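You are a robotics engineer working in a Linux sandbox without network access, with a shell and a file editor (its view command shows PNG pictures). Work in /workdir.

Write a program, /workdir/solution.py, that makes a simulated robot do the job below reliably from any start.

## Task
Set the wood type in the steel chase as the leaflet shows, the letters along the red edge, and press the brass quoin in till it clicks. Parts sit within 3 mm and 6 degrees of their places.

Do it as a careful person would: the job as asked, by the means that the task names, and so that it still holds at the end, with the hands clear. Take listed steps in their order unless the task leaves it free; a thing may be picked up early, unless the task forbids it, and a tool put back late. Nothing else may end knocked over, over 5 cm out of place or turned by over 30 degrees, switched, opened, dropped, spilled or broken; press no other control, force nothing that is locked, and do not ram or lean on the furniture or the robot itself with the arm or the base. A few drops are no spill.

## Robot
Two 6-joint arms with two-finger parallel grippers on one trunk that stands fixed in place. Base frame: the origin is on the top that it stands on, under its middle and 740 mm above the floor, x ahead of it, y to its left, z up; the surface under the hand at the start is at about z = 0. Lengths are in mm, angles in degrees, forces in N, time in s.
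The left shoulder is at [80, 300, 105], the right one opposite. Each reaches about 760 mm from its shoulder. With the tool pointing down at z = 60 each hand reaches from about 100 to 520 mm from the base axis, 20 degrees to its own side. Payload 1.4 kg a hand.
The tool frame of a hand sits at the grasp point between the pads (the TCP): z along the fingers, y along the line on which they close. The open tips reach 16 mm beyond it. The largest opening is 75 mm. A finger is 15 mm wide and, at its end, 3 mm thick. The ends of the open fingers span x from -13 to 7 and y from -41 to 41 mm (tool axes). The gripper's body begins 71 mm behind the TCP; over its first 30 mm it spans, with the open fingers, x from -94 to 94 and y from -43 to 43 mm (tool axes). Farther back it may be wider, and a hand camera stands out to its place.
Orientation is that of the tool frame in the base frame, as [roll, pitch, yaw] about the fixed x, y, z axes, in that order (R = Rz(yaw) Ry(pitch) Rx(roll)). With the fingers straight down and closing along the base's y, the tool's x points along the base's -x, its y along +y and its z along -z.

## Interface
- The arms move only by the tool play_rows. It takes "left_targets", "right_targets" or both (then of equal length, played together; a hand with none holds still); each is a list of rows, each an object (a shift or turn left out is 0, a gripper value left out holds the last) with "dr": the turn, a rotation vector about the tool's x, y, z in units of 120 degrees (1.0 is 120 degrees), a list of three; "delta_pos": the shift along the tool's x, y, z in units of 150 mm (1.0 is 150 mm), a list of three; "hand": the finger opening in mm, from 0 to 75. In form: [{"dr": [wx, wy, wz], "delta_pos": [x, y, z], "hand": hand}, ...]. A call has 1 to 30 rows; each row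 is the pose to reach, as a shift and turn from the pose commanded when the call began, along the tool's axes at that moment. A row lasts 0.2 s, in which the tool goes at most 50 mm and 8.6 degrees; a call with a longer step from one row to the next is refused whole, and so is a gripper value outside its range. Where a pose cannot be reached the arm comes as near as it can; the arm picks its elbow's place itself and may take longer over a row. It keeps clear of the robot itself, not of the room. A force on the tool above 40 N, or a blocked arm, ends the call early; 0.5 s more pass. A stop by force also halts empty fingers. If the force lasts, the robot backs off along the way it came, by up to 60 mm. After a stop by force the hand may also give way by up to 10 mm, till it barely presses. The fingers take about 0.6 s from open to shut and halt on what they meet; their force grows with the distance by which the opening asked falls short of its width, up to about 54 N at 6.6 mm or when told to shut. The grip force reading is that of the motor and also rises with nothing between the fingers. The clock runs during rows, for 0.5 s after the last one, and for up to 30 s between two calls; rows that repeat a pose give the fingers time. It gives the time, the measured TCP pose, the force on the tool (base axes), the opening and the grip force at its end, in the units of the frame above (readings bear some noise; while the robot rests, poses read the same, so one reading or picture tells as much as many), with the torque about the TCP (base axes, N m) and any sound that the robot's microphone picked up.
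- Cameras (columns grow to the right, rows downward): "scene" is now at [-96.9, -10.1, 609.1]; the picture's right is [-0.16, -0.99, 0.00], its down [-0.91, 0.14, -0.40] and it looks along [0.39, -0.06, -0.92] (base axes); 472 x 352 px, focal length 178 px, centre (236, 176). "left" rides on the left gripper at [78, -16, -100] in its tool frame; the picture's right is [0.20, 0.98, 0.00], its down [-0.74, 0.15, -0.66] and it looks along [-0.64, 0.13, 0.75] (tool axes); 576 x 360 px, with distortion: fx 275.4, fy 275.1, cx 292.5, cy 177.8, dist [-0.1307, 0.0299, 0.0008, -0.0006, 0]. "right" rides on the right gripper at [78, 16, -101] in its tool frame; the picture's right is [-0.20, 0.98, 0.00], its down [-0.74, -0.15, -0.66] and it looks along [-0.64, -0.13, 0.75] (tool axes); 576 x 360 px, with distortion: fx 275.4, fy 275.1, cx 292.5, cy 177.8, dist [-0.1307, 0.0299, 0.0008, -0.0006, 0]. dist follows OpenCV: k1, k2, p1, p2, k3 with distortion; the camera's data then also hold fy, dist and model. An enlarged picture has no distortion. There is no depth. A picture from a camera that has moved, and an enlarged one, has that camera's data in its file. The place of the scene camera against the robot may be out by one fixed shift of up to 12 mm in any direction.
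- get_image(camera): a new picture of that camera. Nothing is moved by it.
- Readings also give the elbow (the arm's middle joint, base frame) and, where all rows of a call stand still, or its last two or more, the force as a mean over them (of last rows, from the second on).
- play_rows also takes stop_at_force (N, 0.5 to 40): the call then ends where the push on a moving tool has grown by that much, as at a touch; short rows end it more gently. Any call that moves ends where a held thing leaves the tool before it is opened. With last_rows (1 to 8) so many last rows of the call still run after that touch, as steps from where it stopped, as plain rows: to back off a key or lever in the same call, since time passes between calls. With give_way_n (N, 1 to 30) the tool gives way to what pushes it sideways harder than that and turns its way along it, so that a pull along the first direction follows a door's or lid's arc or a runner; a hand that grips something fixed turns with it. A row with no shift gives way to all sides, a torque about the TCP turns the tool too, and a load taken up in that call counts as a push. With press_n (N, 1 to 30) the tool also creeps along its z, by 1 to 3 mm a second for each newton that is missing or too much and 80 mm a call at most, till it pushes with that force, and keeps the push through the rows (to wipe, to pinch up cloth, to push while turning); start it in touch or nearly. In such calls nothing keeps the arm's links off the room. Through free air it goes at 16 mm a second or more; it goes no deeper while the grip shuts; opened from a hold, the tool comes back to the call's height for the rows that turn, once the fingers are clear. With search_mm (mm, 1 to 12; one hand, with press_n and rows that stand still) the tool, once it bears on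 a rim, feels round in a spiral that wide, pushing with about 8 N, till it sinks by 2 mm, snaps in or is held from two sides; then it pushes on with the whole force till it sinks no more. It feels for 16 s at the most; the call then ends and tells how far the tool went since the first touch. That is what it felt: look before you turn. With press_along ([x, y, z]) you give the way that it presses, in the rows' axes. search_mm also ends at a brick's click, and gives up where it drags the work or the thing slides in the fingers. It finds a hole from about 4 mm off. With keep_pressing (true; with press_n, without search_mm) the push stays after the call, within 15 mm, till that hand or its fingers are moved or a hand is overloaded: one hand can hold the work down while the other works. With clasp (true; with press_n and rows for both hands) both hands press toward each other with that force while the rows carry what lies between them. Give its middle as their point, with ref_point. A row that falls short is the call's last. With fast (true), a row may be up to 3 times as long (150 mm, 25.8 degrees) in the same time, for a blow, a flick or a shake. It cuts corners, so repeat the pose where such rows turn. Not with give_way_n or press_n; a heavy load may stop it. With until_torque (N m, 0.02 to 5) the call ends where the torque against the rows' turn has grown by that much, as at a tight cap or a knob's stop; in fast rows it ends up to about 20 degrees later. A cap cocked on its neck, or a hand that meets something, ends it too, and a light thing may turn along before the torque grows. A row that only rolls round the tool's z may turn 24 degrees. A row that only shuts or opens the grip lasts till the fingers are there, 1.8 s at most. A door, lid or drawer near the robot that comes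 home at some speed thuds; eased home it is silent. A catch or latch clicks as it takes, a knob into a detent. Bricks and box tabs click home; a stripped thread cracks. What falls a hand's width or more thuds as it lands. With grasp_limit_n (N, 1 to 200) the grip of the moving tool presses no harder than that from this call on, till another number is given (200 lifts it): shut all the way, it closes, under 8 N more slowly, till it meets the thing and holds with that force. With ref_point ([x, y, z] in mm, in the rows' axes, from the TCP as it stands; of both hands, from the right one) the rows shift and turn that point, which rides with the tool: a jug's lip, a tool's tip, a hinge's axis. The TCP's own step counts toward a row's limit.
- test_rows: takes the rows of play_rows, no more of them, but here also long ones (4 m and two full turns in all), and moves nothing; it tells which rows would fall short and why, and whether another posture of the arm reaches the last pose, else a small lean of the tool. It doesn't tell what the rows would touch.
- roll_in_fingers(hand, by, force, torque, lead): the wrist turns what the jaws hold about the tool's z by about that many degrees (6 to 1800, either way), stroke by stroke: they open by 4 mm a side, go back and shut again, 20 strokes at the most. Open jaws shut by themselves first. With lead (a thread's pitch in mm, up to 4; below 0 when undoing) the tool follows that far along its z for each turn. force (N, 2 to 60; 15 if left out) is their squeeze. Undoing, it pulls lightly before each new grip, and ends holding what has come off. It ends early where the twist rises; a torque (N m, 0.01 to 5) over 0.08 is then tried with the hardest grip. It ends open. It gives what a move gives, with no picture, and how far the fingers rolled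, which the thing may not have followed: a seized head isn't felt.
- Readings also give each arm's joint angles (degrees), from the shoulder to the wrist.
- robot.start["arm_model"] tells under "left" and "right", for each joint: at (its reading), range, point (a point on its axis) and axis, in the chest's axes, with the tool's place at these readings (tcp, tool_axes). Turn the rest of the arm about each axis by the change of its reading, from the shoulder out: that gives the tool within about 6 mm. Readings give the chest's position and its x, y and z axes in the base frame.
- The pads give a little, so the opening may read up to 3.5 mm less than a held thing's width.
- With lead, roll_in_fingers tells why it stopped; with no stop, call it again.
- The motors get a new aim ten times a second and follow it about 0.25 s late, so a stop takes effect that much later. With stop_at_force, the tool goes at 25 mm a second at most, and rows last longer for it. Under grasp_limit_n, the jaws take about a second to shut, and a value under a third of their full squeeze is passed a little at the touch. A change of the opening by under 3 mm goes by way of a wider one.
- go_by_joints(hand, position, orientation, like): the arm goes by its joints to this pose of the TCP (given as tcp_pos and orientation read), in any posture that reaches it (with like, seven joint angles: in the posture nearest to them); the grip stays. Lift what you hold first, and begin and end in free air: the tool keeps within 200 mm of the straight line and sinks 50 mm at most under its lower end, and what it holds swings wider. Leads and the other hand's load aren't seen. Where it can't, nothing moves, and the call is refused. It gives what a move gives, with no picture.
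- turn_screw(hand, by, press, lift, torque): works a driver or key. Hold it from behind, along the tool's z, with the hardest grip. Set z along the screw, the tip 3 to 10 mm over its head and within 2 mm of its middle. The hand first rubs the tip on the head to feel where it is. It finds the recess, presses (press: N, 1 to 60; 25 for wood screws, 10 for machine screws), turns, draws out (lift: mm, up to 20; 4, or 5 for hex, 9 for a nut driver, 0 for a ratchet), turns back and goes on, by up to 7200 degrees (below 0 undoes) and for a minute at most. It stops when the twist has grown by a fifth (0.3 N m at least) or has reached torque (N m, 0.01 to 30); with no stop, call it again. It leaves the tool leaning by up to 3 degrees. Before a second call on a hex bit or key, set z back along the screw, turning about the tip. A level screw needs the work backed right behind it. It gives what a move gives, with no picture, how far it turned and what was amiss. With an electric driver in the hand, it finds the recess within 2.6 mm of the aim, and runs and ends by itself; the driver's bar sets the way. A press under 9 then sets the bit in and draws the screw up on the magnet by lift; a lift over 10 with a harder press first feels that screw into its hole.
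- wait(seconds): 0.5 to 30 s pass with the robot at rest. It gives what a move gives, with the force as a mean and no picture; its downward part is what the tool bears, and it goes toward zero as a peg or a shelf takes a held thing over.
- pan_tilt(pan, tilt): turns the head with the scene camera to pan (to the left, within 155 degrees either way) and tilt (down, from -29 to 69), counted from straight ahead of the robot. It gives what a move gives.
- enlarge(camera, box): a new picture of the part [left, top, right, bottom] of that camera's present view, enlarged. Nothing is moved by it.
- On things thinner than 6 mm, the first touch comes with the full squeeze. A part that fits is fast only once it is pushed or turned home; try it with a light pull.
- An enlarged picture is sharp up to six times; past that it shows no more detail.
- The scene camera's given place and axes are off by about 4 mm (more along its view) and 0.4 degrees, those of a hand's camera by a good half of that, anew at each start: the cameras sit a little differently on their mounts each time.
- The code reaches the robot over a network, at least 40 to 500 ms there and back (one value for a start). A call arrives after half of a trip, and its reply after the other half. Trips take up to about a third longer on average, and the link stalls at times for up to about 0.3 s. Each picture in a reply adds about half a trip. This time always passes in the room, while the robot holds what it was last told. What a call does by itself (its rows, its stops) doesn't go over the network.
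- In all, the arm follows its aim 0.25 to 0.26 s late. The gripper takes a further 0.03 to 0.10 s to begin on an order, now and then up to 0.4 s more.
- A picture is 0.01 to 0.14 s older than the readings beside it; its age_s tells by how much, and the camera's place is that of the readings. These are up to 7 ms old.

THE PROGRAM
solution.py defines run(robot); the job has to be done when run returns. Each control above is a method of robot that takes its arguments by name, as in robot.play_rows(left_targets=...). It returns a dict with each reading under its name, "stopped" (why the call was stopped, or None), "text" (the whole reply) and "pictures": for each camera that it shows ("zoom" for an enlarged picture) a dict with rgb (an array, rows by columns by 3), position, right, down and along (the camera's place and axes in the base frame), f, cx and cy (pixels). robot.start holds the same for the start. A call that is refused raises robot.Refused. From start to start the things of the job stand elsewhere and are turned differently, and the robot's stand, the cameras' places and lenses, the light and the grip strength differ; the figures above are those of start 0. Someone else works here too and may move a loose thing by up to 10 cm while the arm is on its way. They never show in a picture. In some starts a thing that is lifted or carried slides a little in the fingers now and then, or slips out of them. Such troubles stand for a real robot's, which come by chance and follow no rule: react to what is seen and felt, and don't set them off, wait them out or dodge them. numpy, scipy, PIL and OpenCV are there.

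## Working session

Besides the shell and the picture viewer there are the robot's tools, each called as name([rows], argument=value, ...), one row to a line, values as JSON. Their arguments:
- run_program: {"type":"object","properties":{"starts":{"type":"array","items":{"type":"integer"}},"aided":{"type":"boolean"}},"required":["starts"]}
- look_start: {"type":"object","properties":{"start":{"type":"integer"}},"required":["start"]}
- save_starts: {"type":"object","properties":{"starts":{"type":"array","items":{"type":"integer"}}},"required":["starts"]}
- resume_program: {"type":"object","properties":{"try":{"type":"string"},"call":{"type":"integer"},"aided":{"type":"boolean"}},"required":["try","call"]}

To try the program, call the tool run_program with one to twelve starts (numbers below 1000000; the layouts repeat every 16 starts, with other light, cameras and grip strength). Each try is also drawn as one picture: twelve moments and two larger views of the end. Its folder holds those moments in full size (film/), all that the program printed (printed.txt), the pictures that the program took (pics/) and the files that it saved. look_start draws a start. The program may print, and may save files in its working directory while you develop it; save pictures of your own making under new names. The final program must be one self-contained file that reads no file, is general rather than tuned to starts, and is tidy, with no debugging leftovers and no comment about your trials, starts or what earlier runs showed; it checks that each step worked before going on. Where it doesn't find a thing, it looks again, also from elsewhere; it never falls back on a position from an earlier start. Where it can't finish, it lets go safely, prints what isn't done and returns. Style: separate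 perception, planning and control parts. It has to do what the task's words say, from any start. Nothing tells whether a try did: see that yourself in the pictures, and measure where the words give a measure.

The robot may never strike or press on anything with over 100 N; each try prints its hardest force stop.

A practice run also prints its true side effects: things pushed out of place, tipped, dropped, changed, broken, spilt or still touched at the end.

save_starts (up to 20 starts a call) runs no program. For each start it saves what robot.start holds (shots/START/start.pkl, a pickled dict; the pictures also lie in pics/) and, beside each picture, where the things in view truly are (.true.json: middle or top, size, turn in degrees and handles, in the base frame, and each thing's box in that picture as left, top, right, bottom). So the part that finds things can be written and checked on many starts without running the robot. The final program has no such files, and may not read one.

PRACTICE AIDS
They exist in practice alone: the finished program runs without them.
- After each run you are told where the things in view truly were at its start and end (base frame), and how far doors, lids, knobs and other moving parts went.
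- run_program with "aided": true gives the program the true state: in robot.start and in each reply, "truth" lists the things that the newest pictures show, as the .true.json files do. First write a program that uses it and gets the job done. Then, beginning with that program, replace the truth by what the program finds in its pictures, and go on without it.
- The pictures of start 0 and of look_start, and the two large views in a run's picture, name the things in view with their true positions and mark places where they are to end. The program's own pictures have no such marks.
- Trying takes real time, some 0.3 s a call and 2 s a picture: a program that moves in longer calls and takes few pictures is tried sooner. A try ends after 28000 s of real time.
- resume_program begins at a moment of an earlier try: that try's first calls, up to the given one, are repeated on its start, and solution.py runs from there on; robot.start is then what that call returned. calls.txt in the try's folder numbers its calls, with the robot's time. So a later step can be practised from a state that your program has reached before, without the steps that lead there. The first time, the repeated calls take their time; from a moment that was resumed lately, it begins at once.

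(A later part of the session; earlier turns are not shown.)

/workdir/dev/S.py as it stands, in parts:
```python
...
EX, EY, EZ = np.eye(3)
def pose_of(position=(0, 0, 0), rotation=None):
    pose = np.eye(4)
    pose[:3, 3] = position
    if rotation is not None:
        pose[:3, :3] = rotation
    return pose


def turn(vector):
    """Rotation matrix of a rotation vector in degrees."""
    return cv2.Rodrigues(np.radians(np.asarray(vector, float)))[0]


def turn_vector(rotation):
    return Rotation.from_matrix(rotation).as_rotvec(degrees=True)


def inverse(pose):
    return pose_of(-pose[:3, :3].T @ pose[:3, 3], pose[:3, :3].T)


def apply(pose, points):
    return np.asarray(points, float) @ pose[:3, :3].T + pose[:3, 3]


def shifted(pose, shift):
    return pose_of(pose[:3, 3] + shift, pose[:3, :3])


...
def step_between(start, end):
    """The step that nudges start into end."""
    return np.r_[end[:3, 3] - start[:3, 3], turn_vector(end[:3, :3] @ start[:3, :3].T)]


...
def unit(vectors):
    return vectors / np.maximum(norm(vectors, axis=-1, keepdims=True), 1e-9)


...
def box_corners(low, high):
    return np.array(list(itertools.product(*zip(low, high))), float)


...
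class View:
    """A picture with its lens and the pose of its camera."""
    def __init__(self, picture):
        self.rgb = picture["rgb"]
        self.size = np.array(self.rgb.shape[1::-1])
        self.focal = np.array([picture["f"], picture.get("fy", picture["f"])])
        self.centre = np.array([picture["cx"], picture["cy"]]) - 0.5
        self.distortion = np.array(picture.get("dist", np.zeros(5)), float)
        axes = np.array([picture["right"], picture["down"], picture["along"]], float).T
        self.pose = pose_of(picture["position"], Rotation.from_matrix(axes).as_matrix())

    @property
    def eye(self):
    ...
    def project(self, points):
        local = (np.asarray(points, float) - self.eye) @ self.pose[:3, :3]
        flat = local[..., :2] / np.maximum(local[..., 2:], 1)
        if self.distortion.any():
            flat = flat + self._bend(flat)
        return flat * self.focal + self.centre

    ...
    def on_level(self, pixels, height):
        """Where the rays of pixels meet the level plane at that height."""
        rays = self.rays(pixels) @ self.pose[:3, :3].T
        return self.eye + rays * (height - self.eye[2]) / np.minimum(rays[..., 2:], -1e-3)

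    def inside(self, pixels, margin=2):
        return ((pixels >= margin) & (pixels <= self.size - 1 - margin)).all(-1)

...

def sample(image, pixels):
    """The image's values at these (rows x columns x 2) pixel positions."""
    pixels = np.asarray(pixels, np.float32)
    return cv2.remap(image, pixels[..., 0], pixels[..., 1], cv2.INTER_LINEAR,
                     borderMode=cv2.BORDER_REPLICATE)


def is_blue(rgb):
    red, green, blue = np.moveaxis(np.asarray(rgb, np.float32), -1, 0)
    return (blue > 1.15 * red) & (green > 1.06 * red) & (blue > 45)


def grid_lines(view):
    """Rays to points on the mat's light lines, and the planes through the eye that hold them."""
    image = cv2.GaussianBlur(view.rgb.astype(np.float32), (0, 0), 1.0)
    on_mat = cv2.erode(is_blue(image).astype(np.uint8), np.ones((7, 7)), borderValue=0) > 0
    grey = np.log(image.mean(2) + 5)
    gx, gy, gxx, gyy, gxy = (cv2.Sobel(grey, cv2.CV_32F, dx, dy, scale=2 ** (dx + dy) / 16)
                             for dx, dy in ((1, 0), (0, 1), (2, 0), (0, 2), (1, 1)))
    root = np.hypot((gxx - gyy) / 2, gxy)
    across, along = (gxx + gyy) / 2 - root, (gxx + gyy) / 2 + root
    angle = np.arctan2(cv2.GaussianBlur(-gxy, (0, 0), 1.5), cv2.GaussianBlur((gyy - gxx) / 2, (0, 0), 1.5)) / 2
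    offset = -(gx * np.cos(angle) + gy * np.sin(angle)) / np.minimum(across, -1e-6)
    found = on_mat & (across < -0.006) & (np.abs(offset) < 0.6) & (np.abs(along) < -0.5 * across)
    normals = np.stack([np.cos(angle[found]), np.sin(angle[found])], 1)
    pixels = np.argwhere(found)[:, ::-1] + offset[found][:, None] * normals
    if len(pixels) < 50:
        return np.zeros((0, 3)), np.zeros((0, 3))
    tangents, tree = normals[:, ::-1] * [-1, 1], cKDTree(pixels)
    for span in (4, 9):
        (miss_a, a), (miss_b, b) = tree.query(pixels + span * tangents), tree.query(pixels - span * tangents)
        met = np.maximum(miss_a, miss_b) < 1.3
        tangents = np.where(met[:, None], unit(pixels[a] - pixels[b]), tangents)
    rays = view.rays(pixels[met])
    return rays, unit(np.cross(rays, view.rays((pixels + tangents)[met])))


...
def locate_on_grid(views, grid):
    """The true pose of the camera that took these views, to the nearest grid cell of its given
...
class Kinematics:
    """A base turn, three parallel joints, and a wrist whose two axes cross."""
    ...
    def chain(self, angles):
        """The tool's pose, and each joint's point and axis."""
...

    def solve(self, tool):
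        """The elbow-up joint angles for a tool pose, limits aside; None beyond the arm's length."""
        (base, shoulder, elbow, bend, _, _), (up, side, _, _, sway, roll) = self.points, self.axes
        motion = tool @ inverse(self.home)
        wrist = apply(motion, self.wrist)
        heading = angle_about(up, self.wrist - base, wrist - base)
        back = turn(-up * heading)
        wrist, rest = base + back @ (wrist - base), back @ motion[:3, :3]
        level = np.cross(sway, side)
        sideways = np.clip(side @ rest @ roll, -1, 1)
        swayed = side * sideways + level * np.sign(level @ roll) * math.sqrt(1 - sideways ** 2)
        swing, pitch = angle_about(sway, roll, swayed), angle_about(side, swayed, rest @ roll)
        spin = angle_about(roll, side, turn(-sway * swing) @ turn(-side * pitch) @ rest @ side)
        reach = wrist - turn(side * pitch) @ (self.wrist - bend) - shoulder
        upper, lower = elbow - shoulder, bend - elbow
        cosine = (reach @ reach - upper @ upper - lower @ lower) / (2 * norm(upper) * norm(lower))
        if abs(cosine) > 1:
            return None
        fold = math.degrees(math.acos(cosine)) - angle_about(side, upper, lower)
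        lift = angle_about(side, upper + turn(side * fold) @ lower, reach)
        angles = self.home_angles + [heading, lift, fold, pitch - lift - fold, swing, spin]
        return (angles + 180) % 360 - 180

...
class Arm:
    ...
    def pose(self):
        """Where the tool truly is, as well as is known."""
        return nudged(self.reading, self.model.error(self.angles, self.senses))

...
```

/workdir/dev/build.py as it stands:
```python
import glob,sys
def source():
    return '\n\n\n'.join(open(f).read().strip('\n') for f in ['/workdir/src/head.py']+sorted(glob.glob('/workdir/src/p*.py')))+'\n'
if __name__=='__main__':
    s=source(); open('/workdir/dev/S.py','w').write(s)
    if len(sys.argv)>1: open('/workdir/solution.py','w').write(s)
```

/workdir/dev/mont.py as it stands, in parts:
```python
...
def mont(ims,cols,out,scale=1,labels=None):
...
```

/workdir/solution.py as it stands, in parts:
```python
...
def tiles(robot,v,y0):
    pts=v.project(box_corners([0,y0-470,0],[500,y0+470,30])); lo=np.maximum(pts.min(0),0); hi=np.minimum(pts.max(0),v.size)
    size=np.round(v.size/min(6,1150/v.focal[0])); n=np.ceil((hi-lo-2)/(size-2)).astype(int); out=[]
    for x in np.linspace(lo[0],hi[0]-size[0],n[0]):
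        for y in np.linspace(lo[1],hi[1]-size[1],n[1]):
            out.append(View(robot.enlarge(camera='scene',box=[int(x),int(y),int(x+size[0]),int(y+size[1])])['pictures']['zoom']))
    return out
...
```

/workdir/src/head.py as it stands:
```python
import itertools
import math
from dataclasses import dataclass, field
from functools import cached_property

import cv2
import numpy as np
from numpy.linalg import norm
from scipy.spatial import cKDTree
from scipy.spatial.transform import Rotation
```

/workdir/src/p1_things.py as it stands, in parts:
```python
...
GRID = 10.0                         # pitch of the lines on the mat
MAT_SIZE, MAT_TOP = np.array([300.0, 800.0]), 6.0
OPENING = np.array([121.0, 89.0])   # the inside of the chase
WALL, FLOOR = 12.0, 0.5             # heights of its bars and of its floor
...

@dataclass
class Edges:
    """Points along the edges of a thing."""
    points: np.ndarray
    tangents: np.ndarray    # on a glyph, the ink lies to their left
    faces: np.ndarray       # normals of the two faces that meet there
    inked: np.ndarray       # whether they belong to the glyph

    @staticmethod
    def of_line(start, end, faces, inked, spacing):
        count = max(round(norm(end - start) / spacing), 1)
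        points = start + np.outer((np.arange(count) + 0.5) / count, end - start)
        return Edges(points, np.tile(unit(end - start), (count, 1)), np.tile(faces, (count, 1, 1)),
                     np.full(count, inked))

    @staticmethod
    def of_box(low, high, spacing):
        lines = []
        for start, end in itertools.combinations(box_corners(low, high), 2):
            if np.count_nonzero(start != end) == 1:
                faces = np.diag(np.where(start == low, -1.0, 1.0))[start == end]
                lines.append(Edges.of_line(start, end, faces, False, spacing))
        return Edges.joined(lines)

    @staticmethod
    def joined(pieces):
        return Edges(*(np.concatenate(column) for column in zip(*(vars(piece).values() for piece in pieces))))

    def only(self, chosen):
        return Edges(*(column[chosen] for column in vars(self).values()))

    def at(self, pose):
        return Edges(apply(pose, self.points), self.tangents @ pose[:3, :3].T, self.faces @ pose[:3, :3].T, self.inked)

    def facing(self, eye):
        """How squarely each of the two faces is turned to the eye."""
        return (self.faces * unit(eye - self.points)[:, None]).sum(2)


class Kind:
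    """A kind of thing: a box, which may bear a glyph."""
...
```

run_program(starts=[0,1,4,6,7,8,9,10,13,15], aided=true)

```text
start 0: the program ran to its end; ended at 22 s after 35 calls; force stops 0; side effects: none; picture: runs/010_start0/film.png
truly, at the start (base frame, mm): letter y block middle [425.0, -210.0, 18.0], turned 26.0 degrees; letter k block middle [179.0, 131.0, 18.0], turned 104.0 degrees; letter o block middle [151.0, -305.0, 12.0], turned 167.0 degrees; letter o block middle [112.0, -38.0, 12.0], turned -54.0 degrees; letter p block middle [158.0, -235.0, 16.0], turned 141.0 degrees; letter s block middle [429.0, -263.0, 18.0], turned -133.0 degrees; bat block middle [281.0, -292.0, 18.0], turned -113.0 degrees; word block middle [309.0, 249.0, 18.0], turned 72.0 degrees; pumpkin block middle [221.0, -211.0, 18.0], turned -4.0 degrees; spacing strip middle [420.0, 65.0, 15.0], turned 176.0 degrees; spacing strip middle [340.0, -438.0, 15.0], turned 130.0 degrees; spring quoin middle [168.0, 65.0, 16.0], turned 33.0 degrees; type project board middle [315.0, -105.0, 3.0], turned -90.0 degrees; steel chase middle [265.0, -105.0, 12.0], turned -90.0 degrees; type leaflet middle [590.0, -105.0, 133.0], turned -90.0 degrees
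truly, at the end (base frame, mm): letter y block middle [425.0, -210.0, 18.0], turned 26.0 degrees; letter k block middle [179.0, 131.0, 18.0], turned 104.0 degrees; letter o block middle [151.0, -305.0, 12.0], turned 167.0 degrees; letter o block middle [112.0, -38.0, 12.0], turned -54.0 degrees; letter p block middle [158.0, -235.0, 16.0], turned 141.0 degrees; letter s block middle [429.0, -263.0, 18.0], turned -133.0 degrees; bat block middle [281.0, -292.0, 18.0], turned -113.0 degrees; word block middle [309.0, 249.0, 18.0], turned 72.0 degrees; pumpkin block middle [221.0, -211.0, 18.0], turned -4.0 degrees; spacing strip middle [420.0, 65.0, 15.0], turned 176.0 degrees; spacing strip middle [340.0, -438.0, 15.0], turned 130.0 degrees; spring quoin middle [168.0, 65.0, 16.0], turned 33.0 degrees; steel chase middle [265.0, -105.0, 12.0], turned -90.0 degrees; type project board middle [315.0, -105.0, 3.0], turned -90.0 degrees; type leaflet middle [590.0, -105.0, 133.0], turned -90.0 degrees
12 [ -0.  -8. 102.  86.  90.  -0.]

start 1: the program ran to its end; ended at 16 s after 43 calls; force stops 0; side effects: none; picture: runs/010_start1/film.png
truly, at the start (base frame, mm): letter y block middle [249.0, -539.0, 18.0], turned 99.0 degrees; letter k block middle [148.0, -66.0, 14.0], turned -154.0 degrees; letter o block middle [383.0, -344.0, 18.0], turned 9.0 degrees; letter o block middle [358.0, -141.0, 18.0], turned -159.0 degrees; letter p block middle [432.0, -221.0, 18.0], turned -84.0 degrees; letter s block middle [433.0, -163.0, 18.0], turned -175.0 degrees; bat block middle [171.0, -480.0, 18.0], turned -148.0 degrees; word block middle [196.0, 183.0, 18.0], turned -168.0 degrees; pumpkin block middle [332.0, -400.0, 18.0], turned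 -91.0 degrees; spacing strip middle [421.0, -24.0, 15.0], turned -54.0 degrees; spacing strip middle [409.0, -456.0, 15.0], turned 43.0 degrees; spring quoin middle [157.0, 65.0, 14.0], turned -73.0 degrees; type project board middle [315.0, -205.0, 3.0], turned -90.0 degrees; type leaflet middle [592.0, -245.0, 133.0], turned -90.0 degrees; steel chase middle [265.0, -205.0, 12.0], turned -90.0 degrees
truly, at the end (base frame, mm): letter k block middle [148.0, -66.0, 14.0], turned -154.0 degrees; letter o block middle [383.0, -344.0, 18.0], turned 9.0 degrees; letter o block middle [358.0, -141.0, 18.0], turned -159.0 degrees; letter p block middle [432.0, -221.0, 18.0], turned -84.0 degrees; word block middle [196.0, 183.0, 18.0], turned -168.0 degrees; pumpkin block middle [332.0, -400.0, 18.0], turned -91.0 degrees; spacing strip middle [421.0, -24.0, 15.0], turned -54.0 degrees; spacing strip middle [409.0, -456.0, 15.0], turned 43.0 degrees; spring quoin middle [157.0, 65.0, 14.0], turned -73.0 degrees; steel chase middle [265.0, -205.0, 12.0], turned -90.0 degrees; type project board middle [315.0, -205.0, 3.0], turned -90.0 degrees; type leaflet middle [592.0, -245.0, 133.0], turned -90.0 degrees
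16 [ -0.  -8. 101.  86.  90.  -0.]

start 4: the program ran to its end; ended at 22 s after 43 calls; force stops 0; side effects: none; picture: runs/010_start4/film.png
truly, at the start (base frame, mm): letter y block middle [169.0, 238.0, 18.0], turned 28.0 degrees; letter k block middle [451.0, -35.0, 18.0], turned 105.0 degrees; letter o block middle [152.0, 106.0, 15.0], turned 80.0 degrees; letter p block middle [348.0, 303.0, 18.0], turned -113.0 degrees; letter s block middle [432.0, 96.0, 18.0], turned 1.0 degrees; bat block middle [318.0, -166.0, 18.0], turned -4.0 degrees; word block middle [419.0, 330.0, 18.0], turned -133.0 degrees; pumpkin block middle [171.0, -229.0, 18.0], turned 14.0 degrees; spacing strip middle [308.0, 493.0, 15.0], turned -110.0 degrees; spacing strip middle [366.0, 113.0, 15.0], turned -114.0 degrees; spring quoin middle [364.0, 452.0, 16.0], turned 94.0 degrees; type project board middle [315.0, 95.0, 3.0], turned -90.0 degrees; steel chase middle [265.0, 95.0, 12.0], turned -90.0 degrees; type leaflet middle [590.0, 86.0, 133.0], turned -92.0 degrees
truly, at the end (base frame, mm): letter y block middle [169.0, 238.0, 18.0], turned 28.0 degrees; letter k block middle [451.0, -35.0, 18.0], turned 105.0 degrees; letter o block middle [152.0, 106.0, 15.0], turned 80.0 degrees; letter o block middle [182.0, 349.0, 18.0], turned 150.0 degrees; letter p block middle [348.0, 303.0, 18.0], turned -113.0 degrees; letter s block middle [432.0, 96.0, 18.0], turned 1.0 degrees; bat block middle [318.0, -166.0, 18.0], turned -4.0 degrees; word block middle [419.0, 330.0, 18.0], turned -133.0 degrees; pumpkin block middle [171.0, -229.0, 18.0], turned 14.0 degrees; spacing strip middle [308.0, 493.0, 15.0], turned -110.0 degrees; spacing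 strip middle [366.0, 113.0, 15.0], turned -114.0 degrees; spring quoin middle [364.0, 452.0, 16.0], turned 94.0 degrees; steel chase middle [265.0, 95.0, 12.0], turned -90.0 degrees; type project board middle [315.0, 95.0, 3.0], turned -90.0 degrees; type leaflet middle [590.0, 86.0, 133.0], turned -92.0 degrees
16 [ -0.  -8. 101.  86.  90.  -0.]

start 6: the program ran to its end; ended at 12 s after 35 calls; force stops 0; side effects: none; picture: runs/010_start6/film.png
truly, at the start (base frame, mm): letter k block middle [188.0, 2.0, 18.0], turned 90.0 degrees; letter o block middle [449.0, -88.0, 18.0], turned -151.0 degrees; letter p block middle [398.0, -215.0, 18.0], turned 9.0 degrees; letter s block middle [317.0, -423.0, 18.0], turned -96.0 degrees; bat block middle [402.0, -375.0, 18.0], turned 41.0 degrees; word block middle [307.0, 306.0, 16.0], turned 44.0 degrees; pumpkin block middle [157.0, -297.0, 16.0], turned -146.0 degrees; spacing strip middle [190.0, 154.0, 15.0], turned 179.0 degrees; spacing strip middle [376.0, -276.0, 15.0], turned -172.0 degrees; spring quoin middle [183.0, 234.0, 16.0], turned -15.0 degrees; type project board middle [315.0, -105.0, 3.0], turned -90.0 degrees; steel chase middle [265.0, -105.0, 12.0], turned -90.0 degrees; type leaflet middle [588.0, -92.0, 133.0], turned -88.0 degrees
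truly, at the end (base frame, mm): letter y block middle [225.0, -466.0, 18.0], turned 84.0 degrees; letter k block middle [188.0, 2.0, 18.0], turned 90.0 degrees; letter o block middle [449.0, -88.0, 18.0], turned -151.0 degrees; letter p block middle [398.0, -215.0, 18.0], turned 9.0 degrees; letter s block middle [317.0, -423.0, 18.0], turned -96.0 degrees; bat block middle [402.0, -375.0, 18.0], turned 41.0 degrees; word block middle [307.0, 306.0, 16.0], turned 44.0 degrees; pumpkin block middle [157.0, -297.0, 16.0], turned -146.0 degrees; spacing strip middle [190.0, 154.0, 15.0], turned 179.0 degrees; spacing strip middle [376.0, -276.0, 15.0], turned -172.0 degrees; spring quoin middle [183.0, 234.0, 16.0], turned -15.0 degrees; steel chase middle [265.0, -105.0, 12.0], turned -90.0 degrees; type project board middle [315.0, -105.0, 3.0], turned -90.0 degrees; type leaflet middle [588.0, -92.0, 133.0], turned -88.0 degrees
12 [ -0.  -8. 102.  86.  90.  -0.]

start 7: the program ran to its end; ended at 13 s after 43 calls; force stops 0; side effects: none; picture: runs/010_start7/film.png
truly, at the start (base frame, mm): letter y block middle [169.0, 110.0, 18.0], turned 66.0 degrees; letter k block middle [385.0, 124.0, 18.0], turned 120.0 degrees; letter o block middle [402.0, 338.0, 18.0], turned 105.0 degrees; letter o block middle [327.0, 536.0, 18.0], turned -43.0 degrees; letter s block middle [68.0, -162.0, 12.0], turned -99.0 degrees; bat block middle [436.0, 63.0, 18.0], turned 137.0 degrees; word block middle [343.0, 361.0, 18.0], turned -64.0 degrees; pumpkin block middle [214.0, 92.0, 18.0], turned -90.0 degrees; spacing strip middle [444.0, 445.0, 15.0], turned -115.0 degrees; spacing strip middle [226.0, -169.0, 15.0], turned 31.0 degrees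; spring quoin middle [379.0, 229.0, 16.0], turned 122.0 degrees; type project board middle [315.0, 195.0, 3.0], turned -90.0 degrees; type leaflet middle [591.0, 261.0, 133.0], turned -90.0 degrees; steel chase middle [265.0, 195.0, 12.0], turned -90.0 degrees
truly, at the end (base frame, mm): letter y block middle [169.0, 110.0, 18.0], turned 66.0 degrees; letter k block middle [385.0, 124.0, 18.0], turned 120.0 degrees; letter o block middle [402.0, 338.0, 18.0], turned 105.0 degrees; letter o block middle [327.0, 536.0, 18.0], turned -43.0 degrees; letter p block middle [359.0, 600.0, 17.0], turned -20.0 degrees; letter s block middle [68.0, -162.0, 12.0], turned -99.0 degrees; bat block middle [436.0, 63.0, 18.0], turned 137.0 degrees; word block middle [343.0, 361.0, 18.0], turned -64.0 degrees; pumpkin block middle [214.0, 92.0, 18.0], turned -90.0 degrees; spacing strip middle [444.0, 445.0, 15.0], turned -115.0 degrees; spacing strip middle [226.0, -169.0, 15.0], turned 31.0 degrees; spring quoin middle [379.0, 229.0, 16.0], turned 122.0 degrees; steel chase middle [265.0, 195.0, 12.0], turned -90.0 degrees; type project board middle [315.0, 195.0, 3.0], turned -90.0 degrees; type leaflet middle [591.0, 261.0, 133.0], turned -90.0 degrees
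16 [  0.  -7. 101.  86.  90.  -0.]

start 8: the program ran to its end; ended at 22 s after 43 calls; force stops 0; side effects: none; picture: runs/010_start8/film.png
truly, at the start (base frame, mm): letter y block middle [283.0, 72.0, 18.0], turned -97.0 degrees; letter k block middle [191.0, 547.0, 18.0], turned -105.0 degrees; letter o block middle [440.0, 0.0, 18.0], turned 151.0 degrees; letter o block middle [177.0, 219.0, 18.0], turned 81.0 degrees; letter p block middle [377.0, 445.0, 18.0], turned -169.0 degrees; bat block middle [146.0, 43.0, 15.0], turned 171.0 degrees; word block middle [373.0, 506.0, 18.0], turned 85.0 degrees; pumpkin block middle [454.0, 56.0, 18.0], turned -145.0 degrees; spacing strip middle [441.0, 424.0, 15.0], turned -103.0 degrees; spacing strip middle [295.0, -136.0, 15.0], turned -19.0 degrees; spring quoin middle [373.0, 242.0, 16.0], turned -76.0 degrees; type project board middle [315.0, 195.0, 3.0], turned -90.0 degrees; type leaflet middle [592.0, 271.0, 133.0], turned -91.0 degrees; steel chase middle [265.0, 195.0, 12.0], turned -90.0 degrees
truly, at the end (base frame, mm): letter y block middle [283.0, 72.0, 18.0], turned -97.0 degrees; letter o block middle [440.0, 0.0, 18.0], turned 151.0 degrees; letter o block middle [177.0, 219.0, 18.0], turned 81.0 degrees; letter p block middle [377.0, 445.0, 18.0], turned -169.0 degrees; letter s block middle [158.0, 318.0, 16.0], turned 107.0 degrees; bat block middle [146.0, 43.0, 15.0], turned 171.0 degrees; word block middle [373.0, 506.0, 18.0], turned 85.0 degrees; pumpkin block middle [454.0, 56.0, 18.0], turned -145.0 degrees; spacing strip middle [441.0, 424.0, 15.0], turned -103.0 degrees; spacing strip middle [295.0, -136.0, 15.0], turned -19.0 degrees; spring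 quoin middle [373.0, 242.0, 16.0], turned -76.0 degrees; steel chase middle [265.0, 195.0, 12.0], turned -90.0 degrees; type project board middle [315.0, 195.0, 3.0], turned -90.0 degrees; type leaflet middle [592.0, 271.0, 133.0], turned -91.0 degrees
16 [  0.  -7. 101.  86.  90.  -0.]

start 9: the program ran to its end; ended at 24 s after 41 calls; force stops 0; side effects: none; picture: runs/010_start9/film.png
truly, at the start (base frame, mm): letter k block middle [386.0, 108.0, 18.0], turned 18.0 degrees; letter o block middle [228.0, -309.0, 18.0], turned -12.0 degrees; letter o block middle [232.0, 210.0, 18.0], turned 151.0 degrees; letter p block middle [321.0, 319.0, 18.0], turned -96.0 degrees; letter s block middle [143.0, -231.0, 9.0], turned -142.0 degrees; bat block middle [393.0, -335.0, 18.0], turned -171.0 degrees; word block middle [217.0, 355.0, 16.0], turned 34.0 degrees; pumpkin block middle [416.0, -163.0, 18.0], turned 106.0 degrees; spacing strip middle [314.0, 208.0, 15.0], turned -36.0 degrees; spacing strip middle [269.0, -216.0, 15.0], turned -154.0 degrees; spring quoin middle [134.0, 203.0, 14.0], turned -3.0 degrees; type project board middle [315.0, -55.0, 3.0], turned -90.0 degrees; steel chase middle [265.0, -55.0, 12.0], turned -90.0 degrees; type leaflet middle [590.0, -54.0, 133.0], turned -92.0 degrees
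truly, at the end (base frame, mm): letter y block middle [203.0, -407.0, 18.0], turned 9.0 degrees; letter k block middle [386.0, 108.0, 18.0], turned 18.0 degrees; letter o block middle [228.0, -309.0, 18.0], turned -12.0 degrees; letter o block middle [232.0, 210.0, 18.0], turned 151.0 degrees; letter p block middle [321.0, 319.0, 18.0], turned -96.0 degrees; letter s block middle [143.0, -231.0, 9.0], turned -142.0 degrees; bat block middle [393.0, -335.0, 18.0], turned -171.0 degrees; word block middle [217.0, 355.0, 16.0], turned 34.0 degrees; pumpkin block middle [416.0, -163.0, 18.0], turned 106.0 degrees; spacing strip middle [314.0, 208.0, 15.0], turned -36.0 degrees; spacing strip middle [269.0, -216.0, 15.0], turned -154.0 degrees; spring quoin middle [134.0, 203.0, 14.0], turned -3.0 degrees; steel chase middle [265.0, -55.0, 12.0], turned -90.0 degrees; type project board middle [315.0, -55.0, 3.0], turned -90.0 degrees; type leaflet middle [590.0, -54.0, 133.0], turned -92.0 degrees
15 [ -0.  -8. 102.  86.  90.  -0.]

start 10: the program ran to its end; ended at 31 s after 43 calls; force stops 0; side effects: none; picture: runs/010_start10/film.png
truly, at the start (base frame, mm): letter y block middle [239.0, -510.0, 18.0], turned 130.0 degrees; letter k block middle [95.0, -14.0, 12.0], turned 25.0 degrees; letter o block middle [328.0, -541.0, 18.0], turned 13.0 degrees; letter o block middle [172.0, 95.0, 18.0], turned -121.0 degrees; letter p block middle [276.0, 72.0, 18.0], turned -106.0 degrees; letter s block middle [446.0, -419.0, 18.0], turned -170.0 degrees; bat block middle [241.0, -578.0, 18.0], turned -38.0 degrees; word block middle [430.0, -128.0, 18.0], turned -104.0 degrees; spacing strip middle [428.0, 73.0, 15.0], turned 134.0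 degrees; spacing strip middle [405.0, -226.0, 15.0], turned 179.0 degrees; spring quoin middle [296.0, 150.0, 16.0], turned 167.0 degrees; type project board middle [315.0, -205.0, 3.0], turned -90.0 degrees; steel chase middle [265.0, -205.0, 12.0], turned -90.0 degrees; type leaflet middle [590.0, -216.0, 133.0], turned -92.0 degrees
truly, at the end (base frame, mm): letter y block middle [239.0, -510.0, 18.0], turned 130.0 degrees; letter k block middle [95.0, -14.0, 12.0], turned 25.0 degrees; letter o block middle [328.0, -541.0, 18.0], turned 13.0 degrees; letter o block middle [172.0, 95.0, 18.0], turned -121.0 degrees; letter p block middle [276.0, 72.0, 18.0], turned -106.0 degrees; letter s block middle [446.0, -419.0, 18.0], turned -170.0 degrees; word block middle [430.0, -128.0, 18.0], turned -104.0 degrees; pumpkin block middle [263.0, -445.0, 18.0], turned 64.0 degrees; spacing strip middle [428.0, 73.0, 15.0], turned 134.0 degrees; spacing strip middle [405.0, -226.0, 15.0], turned 179.0 degrees; spring quoin middle [296.0, 150.0, 16.0], turned 167.0 degrees; steel chase middle [265.0, -205.0, 12.0], turned -90.0 degrees; type project board middle [315.0, -205.0, 3.0], turned -90.0 degrees; type leaflet middle [590.0, -216.0, 133.0], turned -92.0 degrees
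16 [  0.  -8. 101.  86.  90.  -0.]

start 13: the program ran to its end; ended at 24 s after 42 calls; force stops 0; side effects: none; picture: runs/010_start13/film.png
truly, at the start (base frame, mm): letter y block middle [125.0, 36.0, 12.0], turned 179.0 degrees; letter k block middle [219.0, 166.0, 18.0], turned 106.0 degrees; letter o block middle [210.0, -276.0, 18.0], turned -107.0 degrees; letter o block middle [372.0, 230.0, 18.0], turned 150.0 degrees; letter p block middle [363.0, 44.0, 18.0], turned 170.0 degrees; letter s block middle [436.0, -154.0, 18.0], turned -147.0 degrees; bat block middle [434.0, 20.0, 18.0], turned -110.0 degrees; word block middle [436.0, 90.0, 18.0], turned 44.0 degrees; pumpkin block middle [39.0, -136.0, 12.0], turned -156.0 degrees; spacing strip middle [31.0, 152.0, 9.0], turned 94.0 degrees; spacing strip middle [313.0, -311.0, 15.0], turned -48.0 degrees; spring quoin middle [284.0, 277.0, 16.0], turned 100.0 degrees; type project board middle [315.0, -5.0, 3.0], turned -90.0 degrees; steel chase middle [265.0, -5.0, 12.0], turned -90.0 degrees; type leaflet middle [592.0, 1.0, 133.0], turned -89.0 degrees
truly, at the end (base frame, mm): letter y block middle [125.0, 36.0, 12.0], turned 179.0 degrees; letter k block middle [219.0, 166.0, 18.0], turned 106.0 degrees; letter o block middle [210.0, -276.0, 18.0], turned -107.0 degrees; letter o block middle [372.0, 230.0, 18.0], turned 150.0 degrees; letter p block middle [363.0, 44.0, 18.0], turned 170.0 degrees; letter s block middle [436.0, -154.0, 18.0], turned -147.0 degrees; bat block middle [434.0, 20.0, 18.0], turned -110.0 degrees; word block middle [436.0, 90.0, 18.0], turned 44.0 degrees; pumpkin block middle [39.0, -136.0, 12.0], turned -156.0 degrees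; spacing strip middle [31.0, 152.0, 9.0], turned 94.0 degrees; spacing strip middle [313.0, -311.0, 15.0], turned -48.0 degrees; spring quoin middle [284.0, 277.0, 16.0], turned 100.0 degrees; steel chase middle [265.0, -5.0, 12.0], turned -90.0 degrees; type project board middle [315.0, -5.0, 3.0], turned -90.0 degrees; type leaflet middle [592.0, 1.0, 133.0], turned -89.0 degrees
15 [ -0.  -8. 102.  86.  90.  -0.]

start 15: the program ran to its end; ended at 28 s after 42 calls; force stops 0; side effects: none; picture: runs/010_start15/film.png
truly, at the start (base frame, mm): letter y block middle [293.0, -303.0, 18.0], turned 64.0 degrees; letter k block middle [160.0, 166.0, 17.0], turned -41.0 degrees; letter o block middle [267.0, 106.0, 18.0], turned 4.0 degrees; letter o block middle [422.0, 91.0, 18.0], turned 81.0 degrees; letter p block middle [256.0, 380.0, 18.0], turned 132.0 degrees; letter s block middle [419.0, 33.0, 18.0], turned -45.0 degrees; bat block middle [131.0, 12.0, 12.0], turned -128.0 degrees; word block middle [169.0, 285.0, 18.0], turned 174.0 degrees; pumpkin block middle [125.0, -143.0, 12.0], turned -144.0 degrees; spacing strip middle [329.0, 267.0, 15.0], turned 98.0 degrees; spacing strip middle [256.0, -167.0, 15.0], turned 71.0 degrees; spring quoin middle [400.0, 228.0, 16.0], turned -87.0 degrees; type project board middle [315.0, -5.0, 3.0], turned -90.0 degrees; type leaflet middle [592.0, 20.0, 133.0], turned -89.0 degrees; steel chase middle [265.0, -5.0, 12.0], turned -90.0 degrees
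truly, at the end (base frame, mm): letter y block middle [293.0, -303.0, 18.0], turned 64.0 degrees; letter k block middle [160.0, 166.0, 17.0], turned -41.0 degrees; letter o block middle [267.0, 106.0, 18.0], turned 4.0 degrees; letter o block middle [422.0, 91.0, 18.0], turned 81.0 degrees; letter p block middle [256.0, 380.0, 18.0], turned 132.0 degrees; letter s block middle [419.0, 33.0, 18.0], turned -45.0 degrees; bat block middle [131.0, 12.0, 12.0], turned -128.0 degrees; word block middle [169.0, 285.0, 18.0], turned 174.0 degrees; pumpkin block middle [125.0, -143.0, 12.0], turned -144.0 degrees; spacing strip middle [329.0, 267.0, 15.0], turned 98.0 degrees; spacing strip middle [256.0, -167.0, 15.0], turned 71.0 degrees; spring quoin middle [400.0, 228.0, 16.0], turned -87.0 degrees; steel chase middle [265.0, -5.0, 12.0], turned -90.0 degrees; type project board middle [315.0, -5.0, 3.0], turned -90.0 degrees; type leaflet middle [592.0, 20.0, 133.0], turned -89.0 degrees
15 [ -0.  -8. 102.  86.  90.  -0.]
```

```bash
cd /workdir; cat > dev/t12.py <<'E'
import sys,pickle; sys.path.insert(0,'/workdir/dev')
from S import *; from mont import mont
ims=[]
for s in (0,1,7,13):
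    L,st=pickle.load(open(f'/workdir/runs/010_start{s}/log.pkl','rb'))
    ims+=[l['full'].rgb[...,::-1] for l in L]
mont(ims,4,'/workdir/pics/a.png',1)
E
python3 dev/t12.py
```

```text
(no output)
```

View /workdir/pics/a.png

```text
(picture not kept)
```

```bash
cd /workdir
python3 - <<'E'
s=open('/workdir/src/p2_view.py').read()
a=s.index('    def inside'); b=s.index('def sample')
s=s[:a]+'''    def shows(self, pixels):
        """Which pixels lie in the picture and aren't hidden by the robot."""
        columns, rows = np.moveaxis(np.clip(np.round(pixels), 0, self.size - 1).astype(int), -1, 0)
        return self.clear[rows, columns]

    def hide(self, points):
        """Marks the hull of these points as blocked from sight."""
        corners = np.clip(self.project(points), -9000, 9000).astype(np.int32)
        self.clear = cv2.fillConvexPoly(self.clear.astype(np.uint8), cv2.convexHull(corners), 0) > 0

    def scale(self, point):
        """Pixels per mm at that point."""
        return self.focal[0] / max((point - self.eye) @ self.pose[:3, 2], 1)

    @cached_property
    def colours(self):
        return cv2.GaussianBlur(self.rgb.astype(np.float32), (0, 0), 0.7)

    @cached_property
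    def tones(self):
        """Warmth, lightness and purpleness; shade changes only the second."""
        return np.log(self.colours + 15) @ np.float32([[1, 0.17, 0.5], [0, 0.17, -1], [-1, 0.17, 0.5]])

    @cached_property
    def blue(self):
        return is_blue(self.colours)


def top_view(views, low, high, height, scale):
    """Views from one eye, pieced together as a picture of the level area from low to high."""
    eye = views[0].eye
    columns, rows = ((np.array(high) - low)[::-1] * scale).astype(int)
    top = View({"rgb": np.zeros((rows, columns, 3), np.uint8), "f": (eye[2] - height) * scale,
                "cx": (high[1] - eye[1]) * scale, "cy": (high[0] - eye[0]) * scale,
                "position": eye, "right": -EY, "down": -EX, "along": -EZ})
    ground = top.on_level(np.dstack(np.meshgrid(np.arange(columns), np.arange(rows))), height)
    shown = np.zeros((rows, columns), bool)
    for view in views:
        corners = view.size * box_corners([0, 0], [1, 1])
        reached = np.clip(top.project(view.on_level(corners, height)), 0, top.size).astype(int)
        (left, upper), (right, lower) = (reached.min(0), reached.max(0)) if len(views) > 1 else ((0, 0), top.size)
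        if left < right and upper < lower:
            area = np.s_[upper:lower, left:right]
            pixels = view.project(ground[area])
            taken = view.shows(pixels)
            painted = taken | ~shown[area]
            top.rgb[area][painted] = sample(view.rgb, pixels)[painted]
            shown[area] |= taken
    top.clear &= shown
    return top


'''+s[b:]
s=s.replace('''Rotation.from_matrix(axes).as_matrix())
''','''Rotation.from_matrix(axes).as_matrix())
        self.clear = np.pad(np.ones(self.size[::-1] - 4, bool), 2)
''')
s=s.replace("on_mat = cv2.erode(is_blue(image).astype(np.uint8)","on_mat = cv2.erode((is_blue(image) & view.clear).astype(np.uint8)")
s+='''

@dataclass
class Mat:
    """The cutting mat; its pose is that of the middle of its top, where two lines cross."""
    pose: np.ndarray

    def inset(self, points):
        """How far inside the mat's border points lie."""
        return (MAT_SIZE / 2 - np.abs(apply(inverse(self.pose), points)[..., :2])).min(-1)

    def ground(self, points):
        return np.where(self.inset(points) > 0, MAT_TOP, 0.0)

    def borders_near(self, point, reach):
        """The outward directions of the borders within reach of a point."""
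        local = apply(inverse(self.pose), point)
        inset = MAT_SIZE / 2 - np.abs(local[:2])
        return [self.pose[:3, k] * np.sign(local[k]) for k in (0, 1) if abs(inset[k]) < reach and inset.min() > -reach]


def find_mat(whole, tiles):
    """The mat and the true pose of the camera, from a whole picture and its enlarged tiles."""
    rough = top_view([whole], *TABLE, MAT_TOP, 0.25)
    blue = cv2.morphologyEx((rough.blue & rough.clear).astype(np.uint8), cv2.MORPH_OPEN, np.ones((7, 7)))
    if blue.sum() < 2000:
        return None
    spots = rough.on_level(np.argwhere(blue)[:, ::-1], MAT_TOP)
    middle, _, angle = cv2.minAreaRect(spots[:, :2].astype(np.float32))
    grid = pose_of([*middle, MAT_TOP], turn(EZ * ((angle + 45) % 90 - 45)))
    camera = locate_on_grid(tiles, grid)
    if camera is None:
        return None
    whole.pose = camera
    cells = np.dstack(np.meshgrid(np.arange(-30, 30) + 0.5, np.arange(-65, 65) + 0.5, [0], indexing="ij"))
    pixels = whole.project(apply(grid, GRID * cells))
    votes = np.where(is_blue(sample(whole.colours, pixels)), 1, -0.3) * whole.shows(pixels)
    cover = cv2.matchTemplate(votes.astype(np.float32), np.ones((MAT_SIZE / GRID).astype(int), np.float32), cv2.TM_CCORR)
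    corner = GRID * (cells[np.unravel_index(cover.argmax(), cover.shape)][:2] - 0.5)
    return Mat(grid @ pose_of([*(corner + MAT_SIZE / 2), 0])), camera
'''
open('/workdir/src/p2_view.py','w').write(s)
s=open('/workdir/src/p1_things.py').read()
s=s.replace("OPENING = np","TABLE = (-20, -750), (500, 750)     # the area in which things are looked for\nOPENING = np",1)
open('/workdir/src/p1_things.py','w').write(s)
s=open('/workdir/src/p5_kinematics.py').read()
s=s.replace('''    def solve(self''','''    def bones(self, angles):
        """The arm and its hand as rods with round ends: start, end, radius."""
        tool, (base, shoulder, elbow, bend, sway, _), axes = self.chain(angles)
        over = unit(np.cross(bend - elbow, axes[2]))
        hand = apply(tool, [[-44, 0, -165], [-44, 0, -105], [70, 0, -108], [-35, -45, -88], [-35, 45, -88],
                            [-12, -44, -55], [-12, 44, -55], [0, -40, 8], [0, 40, 8]])
        return [(base * [1, 1, 0], base * [1, 1, 0] + 60 * EZ, 42), (shoulder, shoulder, 50), (shoulder, elbow, 42),
                (elbow, elbow + 50 * over + 0.25 * (bend - elbow), 52), (elbow + 45 * over, bend, 42),
                (bend, sway, 46), (hand[0], hand[1], 42), (hand[1], hand[2], 30), (hand[3], hand[4], 36),
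                (hand[5], hand[6], 24), (hand[5], hand[7], 12), (hand[6], hand[8], 12)]

    def solve(self''')
open('/workdir/src/p5_kinematics.py','w').write(s)
E
cat > dev/t13.py <<'E'
import sys,pickle,time; sys.path.insert(0,'/workdir/dev')
from S import *; from mont import mont
np.set_printoptions(suppress=True,linewidth=160,precision=2)
BALL=unit(box_corners([-1,-1,-1],[1,1,1]).tolist()+[[a,b,c] for a,b,c in itertools.product((-1,0,1),repeat=3) if 0<abs(a)+abs(b)+abs(c)<3]*1+np.zeros(3))
def fix(v):
    v.clear=np.pad(np.ones(v.size[::-1]-4,bool),2); return v
D={}
for s in (0,1,4,6,7,8,9,10,13,15):
    L,st=pickle.load(open(f'/workdir/runs/010_start{s}/log.pkl','rb')); t0=time.time()
    KK={h:Kinematics(st['arm_model'][h],pose_of(st['chest position'])) for h in ('left','right')}
    truth={}
    for l in [st]+L:
        T=l['truth']; T=T['things'] if isinstance(T,dict) else T
        for t in T: truth[tuple(t['centre'])]=t
    for k,l in enumerate(L):
        for v in [l['full']]+l['tiles']:
            fix(v)
            for h in KK:
                for a,b,r in KK[h].bones(l['q'][h]): v.hide(np.vstack([a+BALL*(r+4),b+BALL*(r+4)]))
        g=l['full'].pose.copy()
        if k==0:
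            mat,cam=find_mat(l['full'],l['tiles'])
            b=[t for t in truth.values() if 'board' in t['name']][0]
            print(s,mat.pose[:3,3]-b['centre'],turn_vector(mat.pose[:3,:3])[2].round(2),step_between(g,cam),round(time.time()-t0,1))
        for v in l['tiles']: v.pose=cam
        y=mat.pose[1,3]; top=top_view(l['tiles'],(0,y-470),(500,y+470),20,1.5)
        D[s,k]=(top,mat,list(truth.values()),pose_of([b['centre'][0],b['centre'][1],6]))
pickle.dump(D,open('/workdir/dev/maps.pkl','wb'))
ims=[]
for key in ((0,0),(7,1),(9,0),(13,1)):
    top=D[key][0]; im=top.rgb[...,::-1].copy(); im[~top.clear]=im[~top.clear]*[.6,.6,1]; ims.append(im)
mont(ims,2,'/workdir/pics/a.png',.66)
E
python3 dev/build.py; python3 dev/t13.py
```

```text
0 [-5. -3.  3.] 0.0 [-8.23 -1.82 -0.61  0.18 -0.54 -0.  ] 0.2Traceback (most recent call last):
  File "/workdir/dev/t13.py", line 27, in <module>
    D[s,k]=(top,mat,list(truth.values()),pose_of([b['centre'][0],b['centre'][1],6]))
                                                  ~^^^^^^^^^^
IndexError: only integers, slices (`:`), ellipsis (`...`), numpy.newaxis (`None`) and integer or boolean arrays are valid indices
```

View /workdir/pics/a.png

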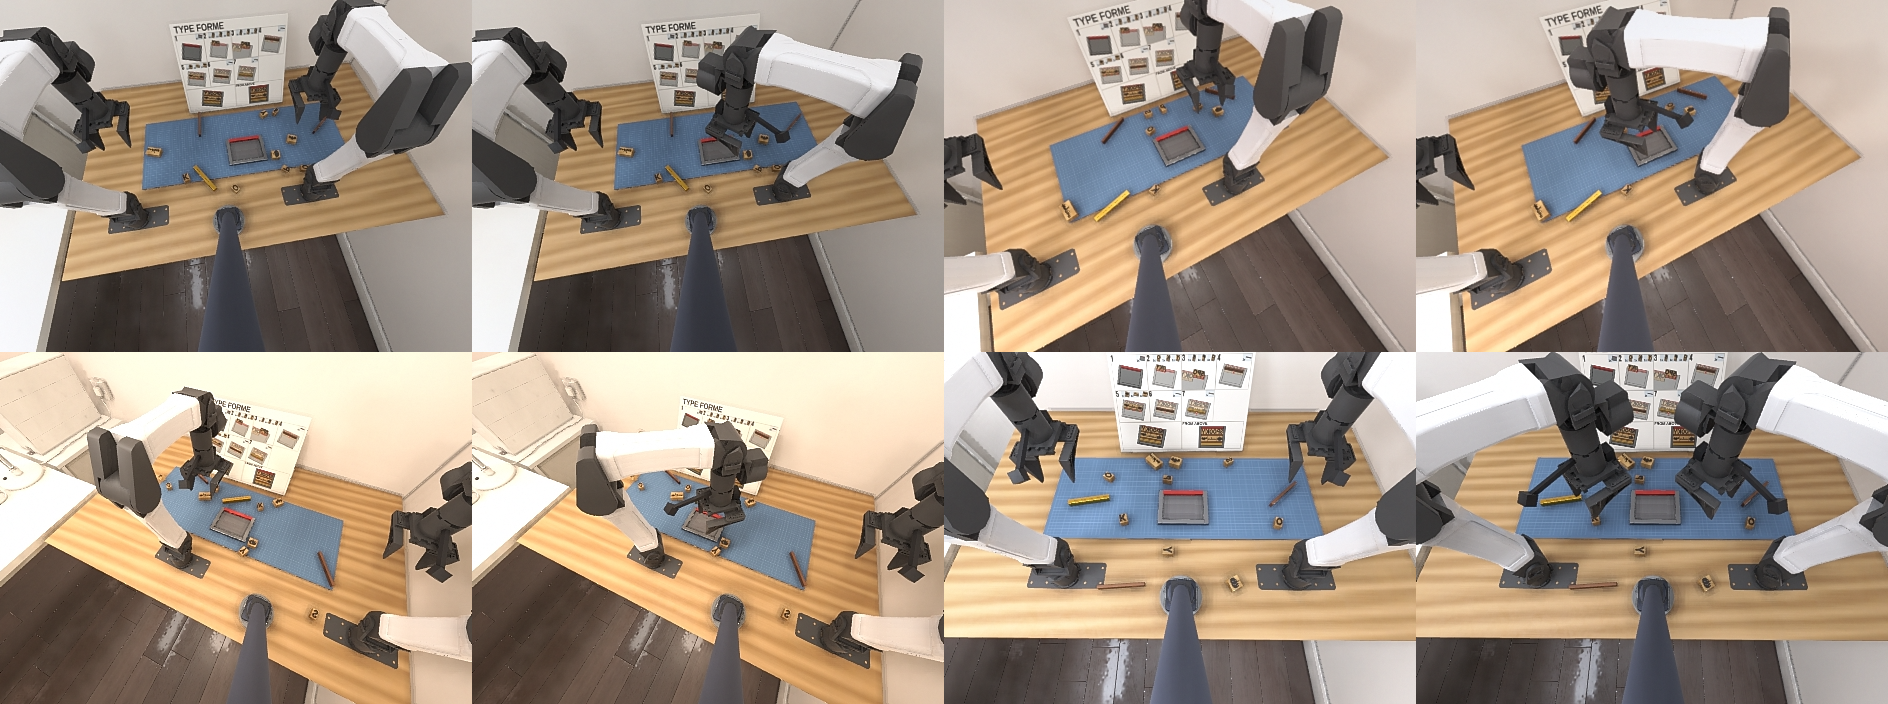

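```bash
cd /workdir; python3 - <<'E'
s=open('/workdir/src/p2_view.py').read()
s=s.replace('''    whole.pose = camera
    cells''','''    central = whole.project(grid[:3, 3])
    whole.pose = camera
    drift = grid[:3, 3] - whole.on_level(central, MAT_TOP)
    grid, whole.pose = shifted(grid, drift), shifted(camera, drift)
    cells''').replace("MAT_SIZE / 2), 0])), camera","MAT_SIZE / 2), 0])), whole.pose")
open('/workdir/src/p2_view.py','w').write(s)
E
sed -i 's/for a,b,r in KK\[h\].bones(l\[.q.\]\[h\]): v.hide(np.vstack(\[a+BALL\*(r+4),b+BALL\*(r+4)\]))/for a,e,r in KK[h].bones(l["q"][h]): v.hide(np.vstack([a+BALL*r,e+BALL*r]))/' dev/t13.py; python3 dev/build.py; python3 dev/t13.py
```

```text
0 [-4.42 -2.62  3.  ] 0.0 [-7.62 -1.47 -0.58  0.19 -0.53 -0.  ] 0.2
1 [-7.02 -4.52  3.  ] 0.0 [  6.63  -4.55 -14.06  -0.17  -0.11   0.37] 0.2
4 [  2.08 -13.47   3.  ] 0.0 [ 6.45 -5.17 -9.95  0.43 -0.01  0.21] 0.3
6 [-2.64 -3.98  3.  ] 0.0 [ 0.9  -0.9  -6.6   0.15 -0.27 -0.22] 0.2
7 [-12.71  17.88   3.  ] 0.0 [-3.05  1.47  0.03 -0.02 -0.16 -0.21] 0.2
8 [-4.06 -1.27  3.  ] 0.51 [ 7.17 -3.28 -7.23  0.27  0.14  0.32] 0.2
9 [-2.    6.29  3.  ] 0.0 [-2.3   0.61 -2.65 -0.   -0.27 -0.09] 0.3
10 [ -2.09 -12.31   3.  ] 0.0 [-0.92 -8.57 -0.06  0.48 -0.03  0.43] 0.2
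13 [18.92 -1.51  3.  ] 0.0 [ 9.94 -1.07 -8.61  0.07  0.25  0.03] 0.3
15 [ 1.31 10.96  3.  ] 0.0 [-3.53  7.63  3.74 -0.69 -0.07 -0.03] 0.3
```

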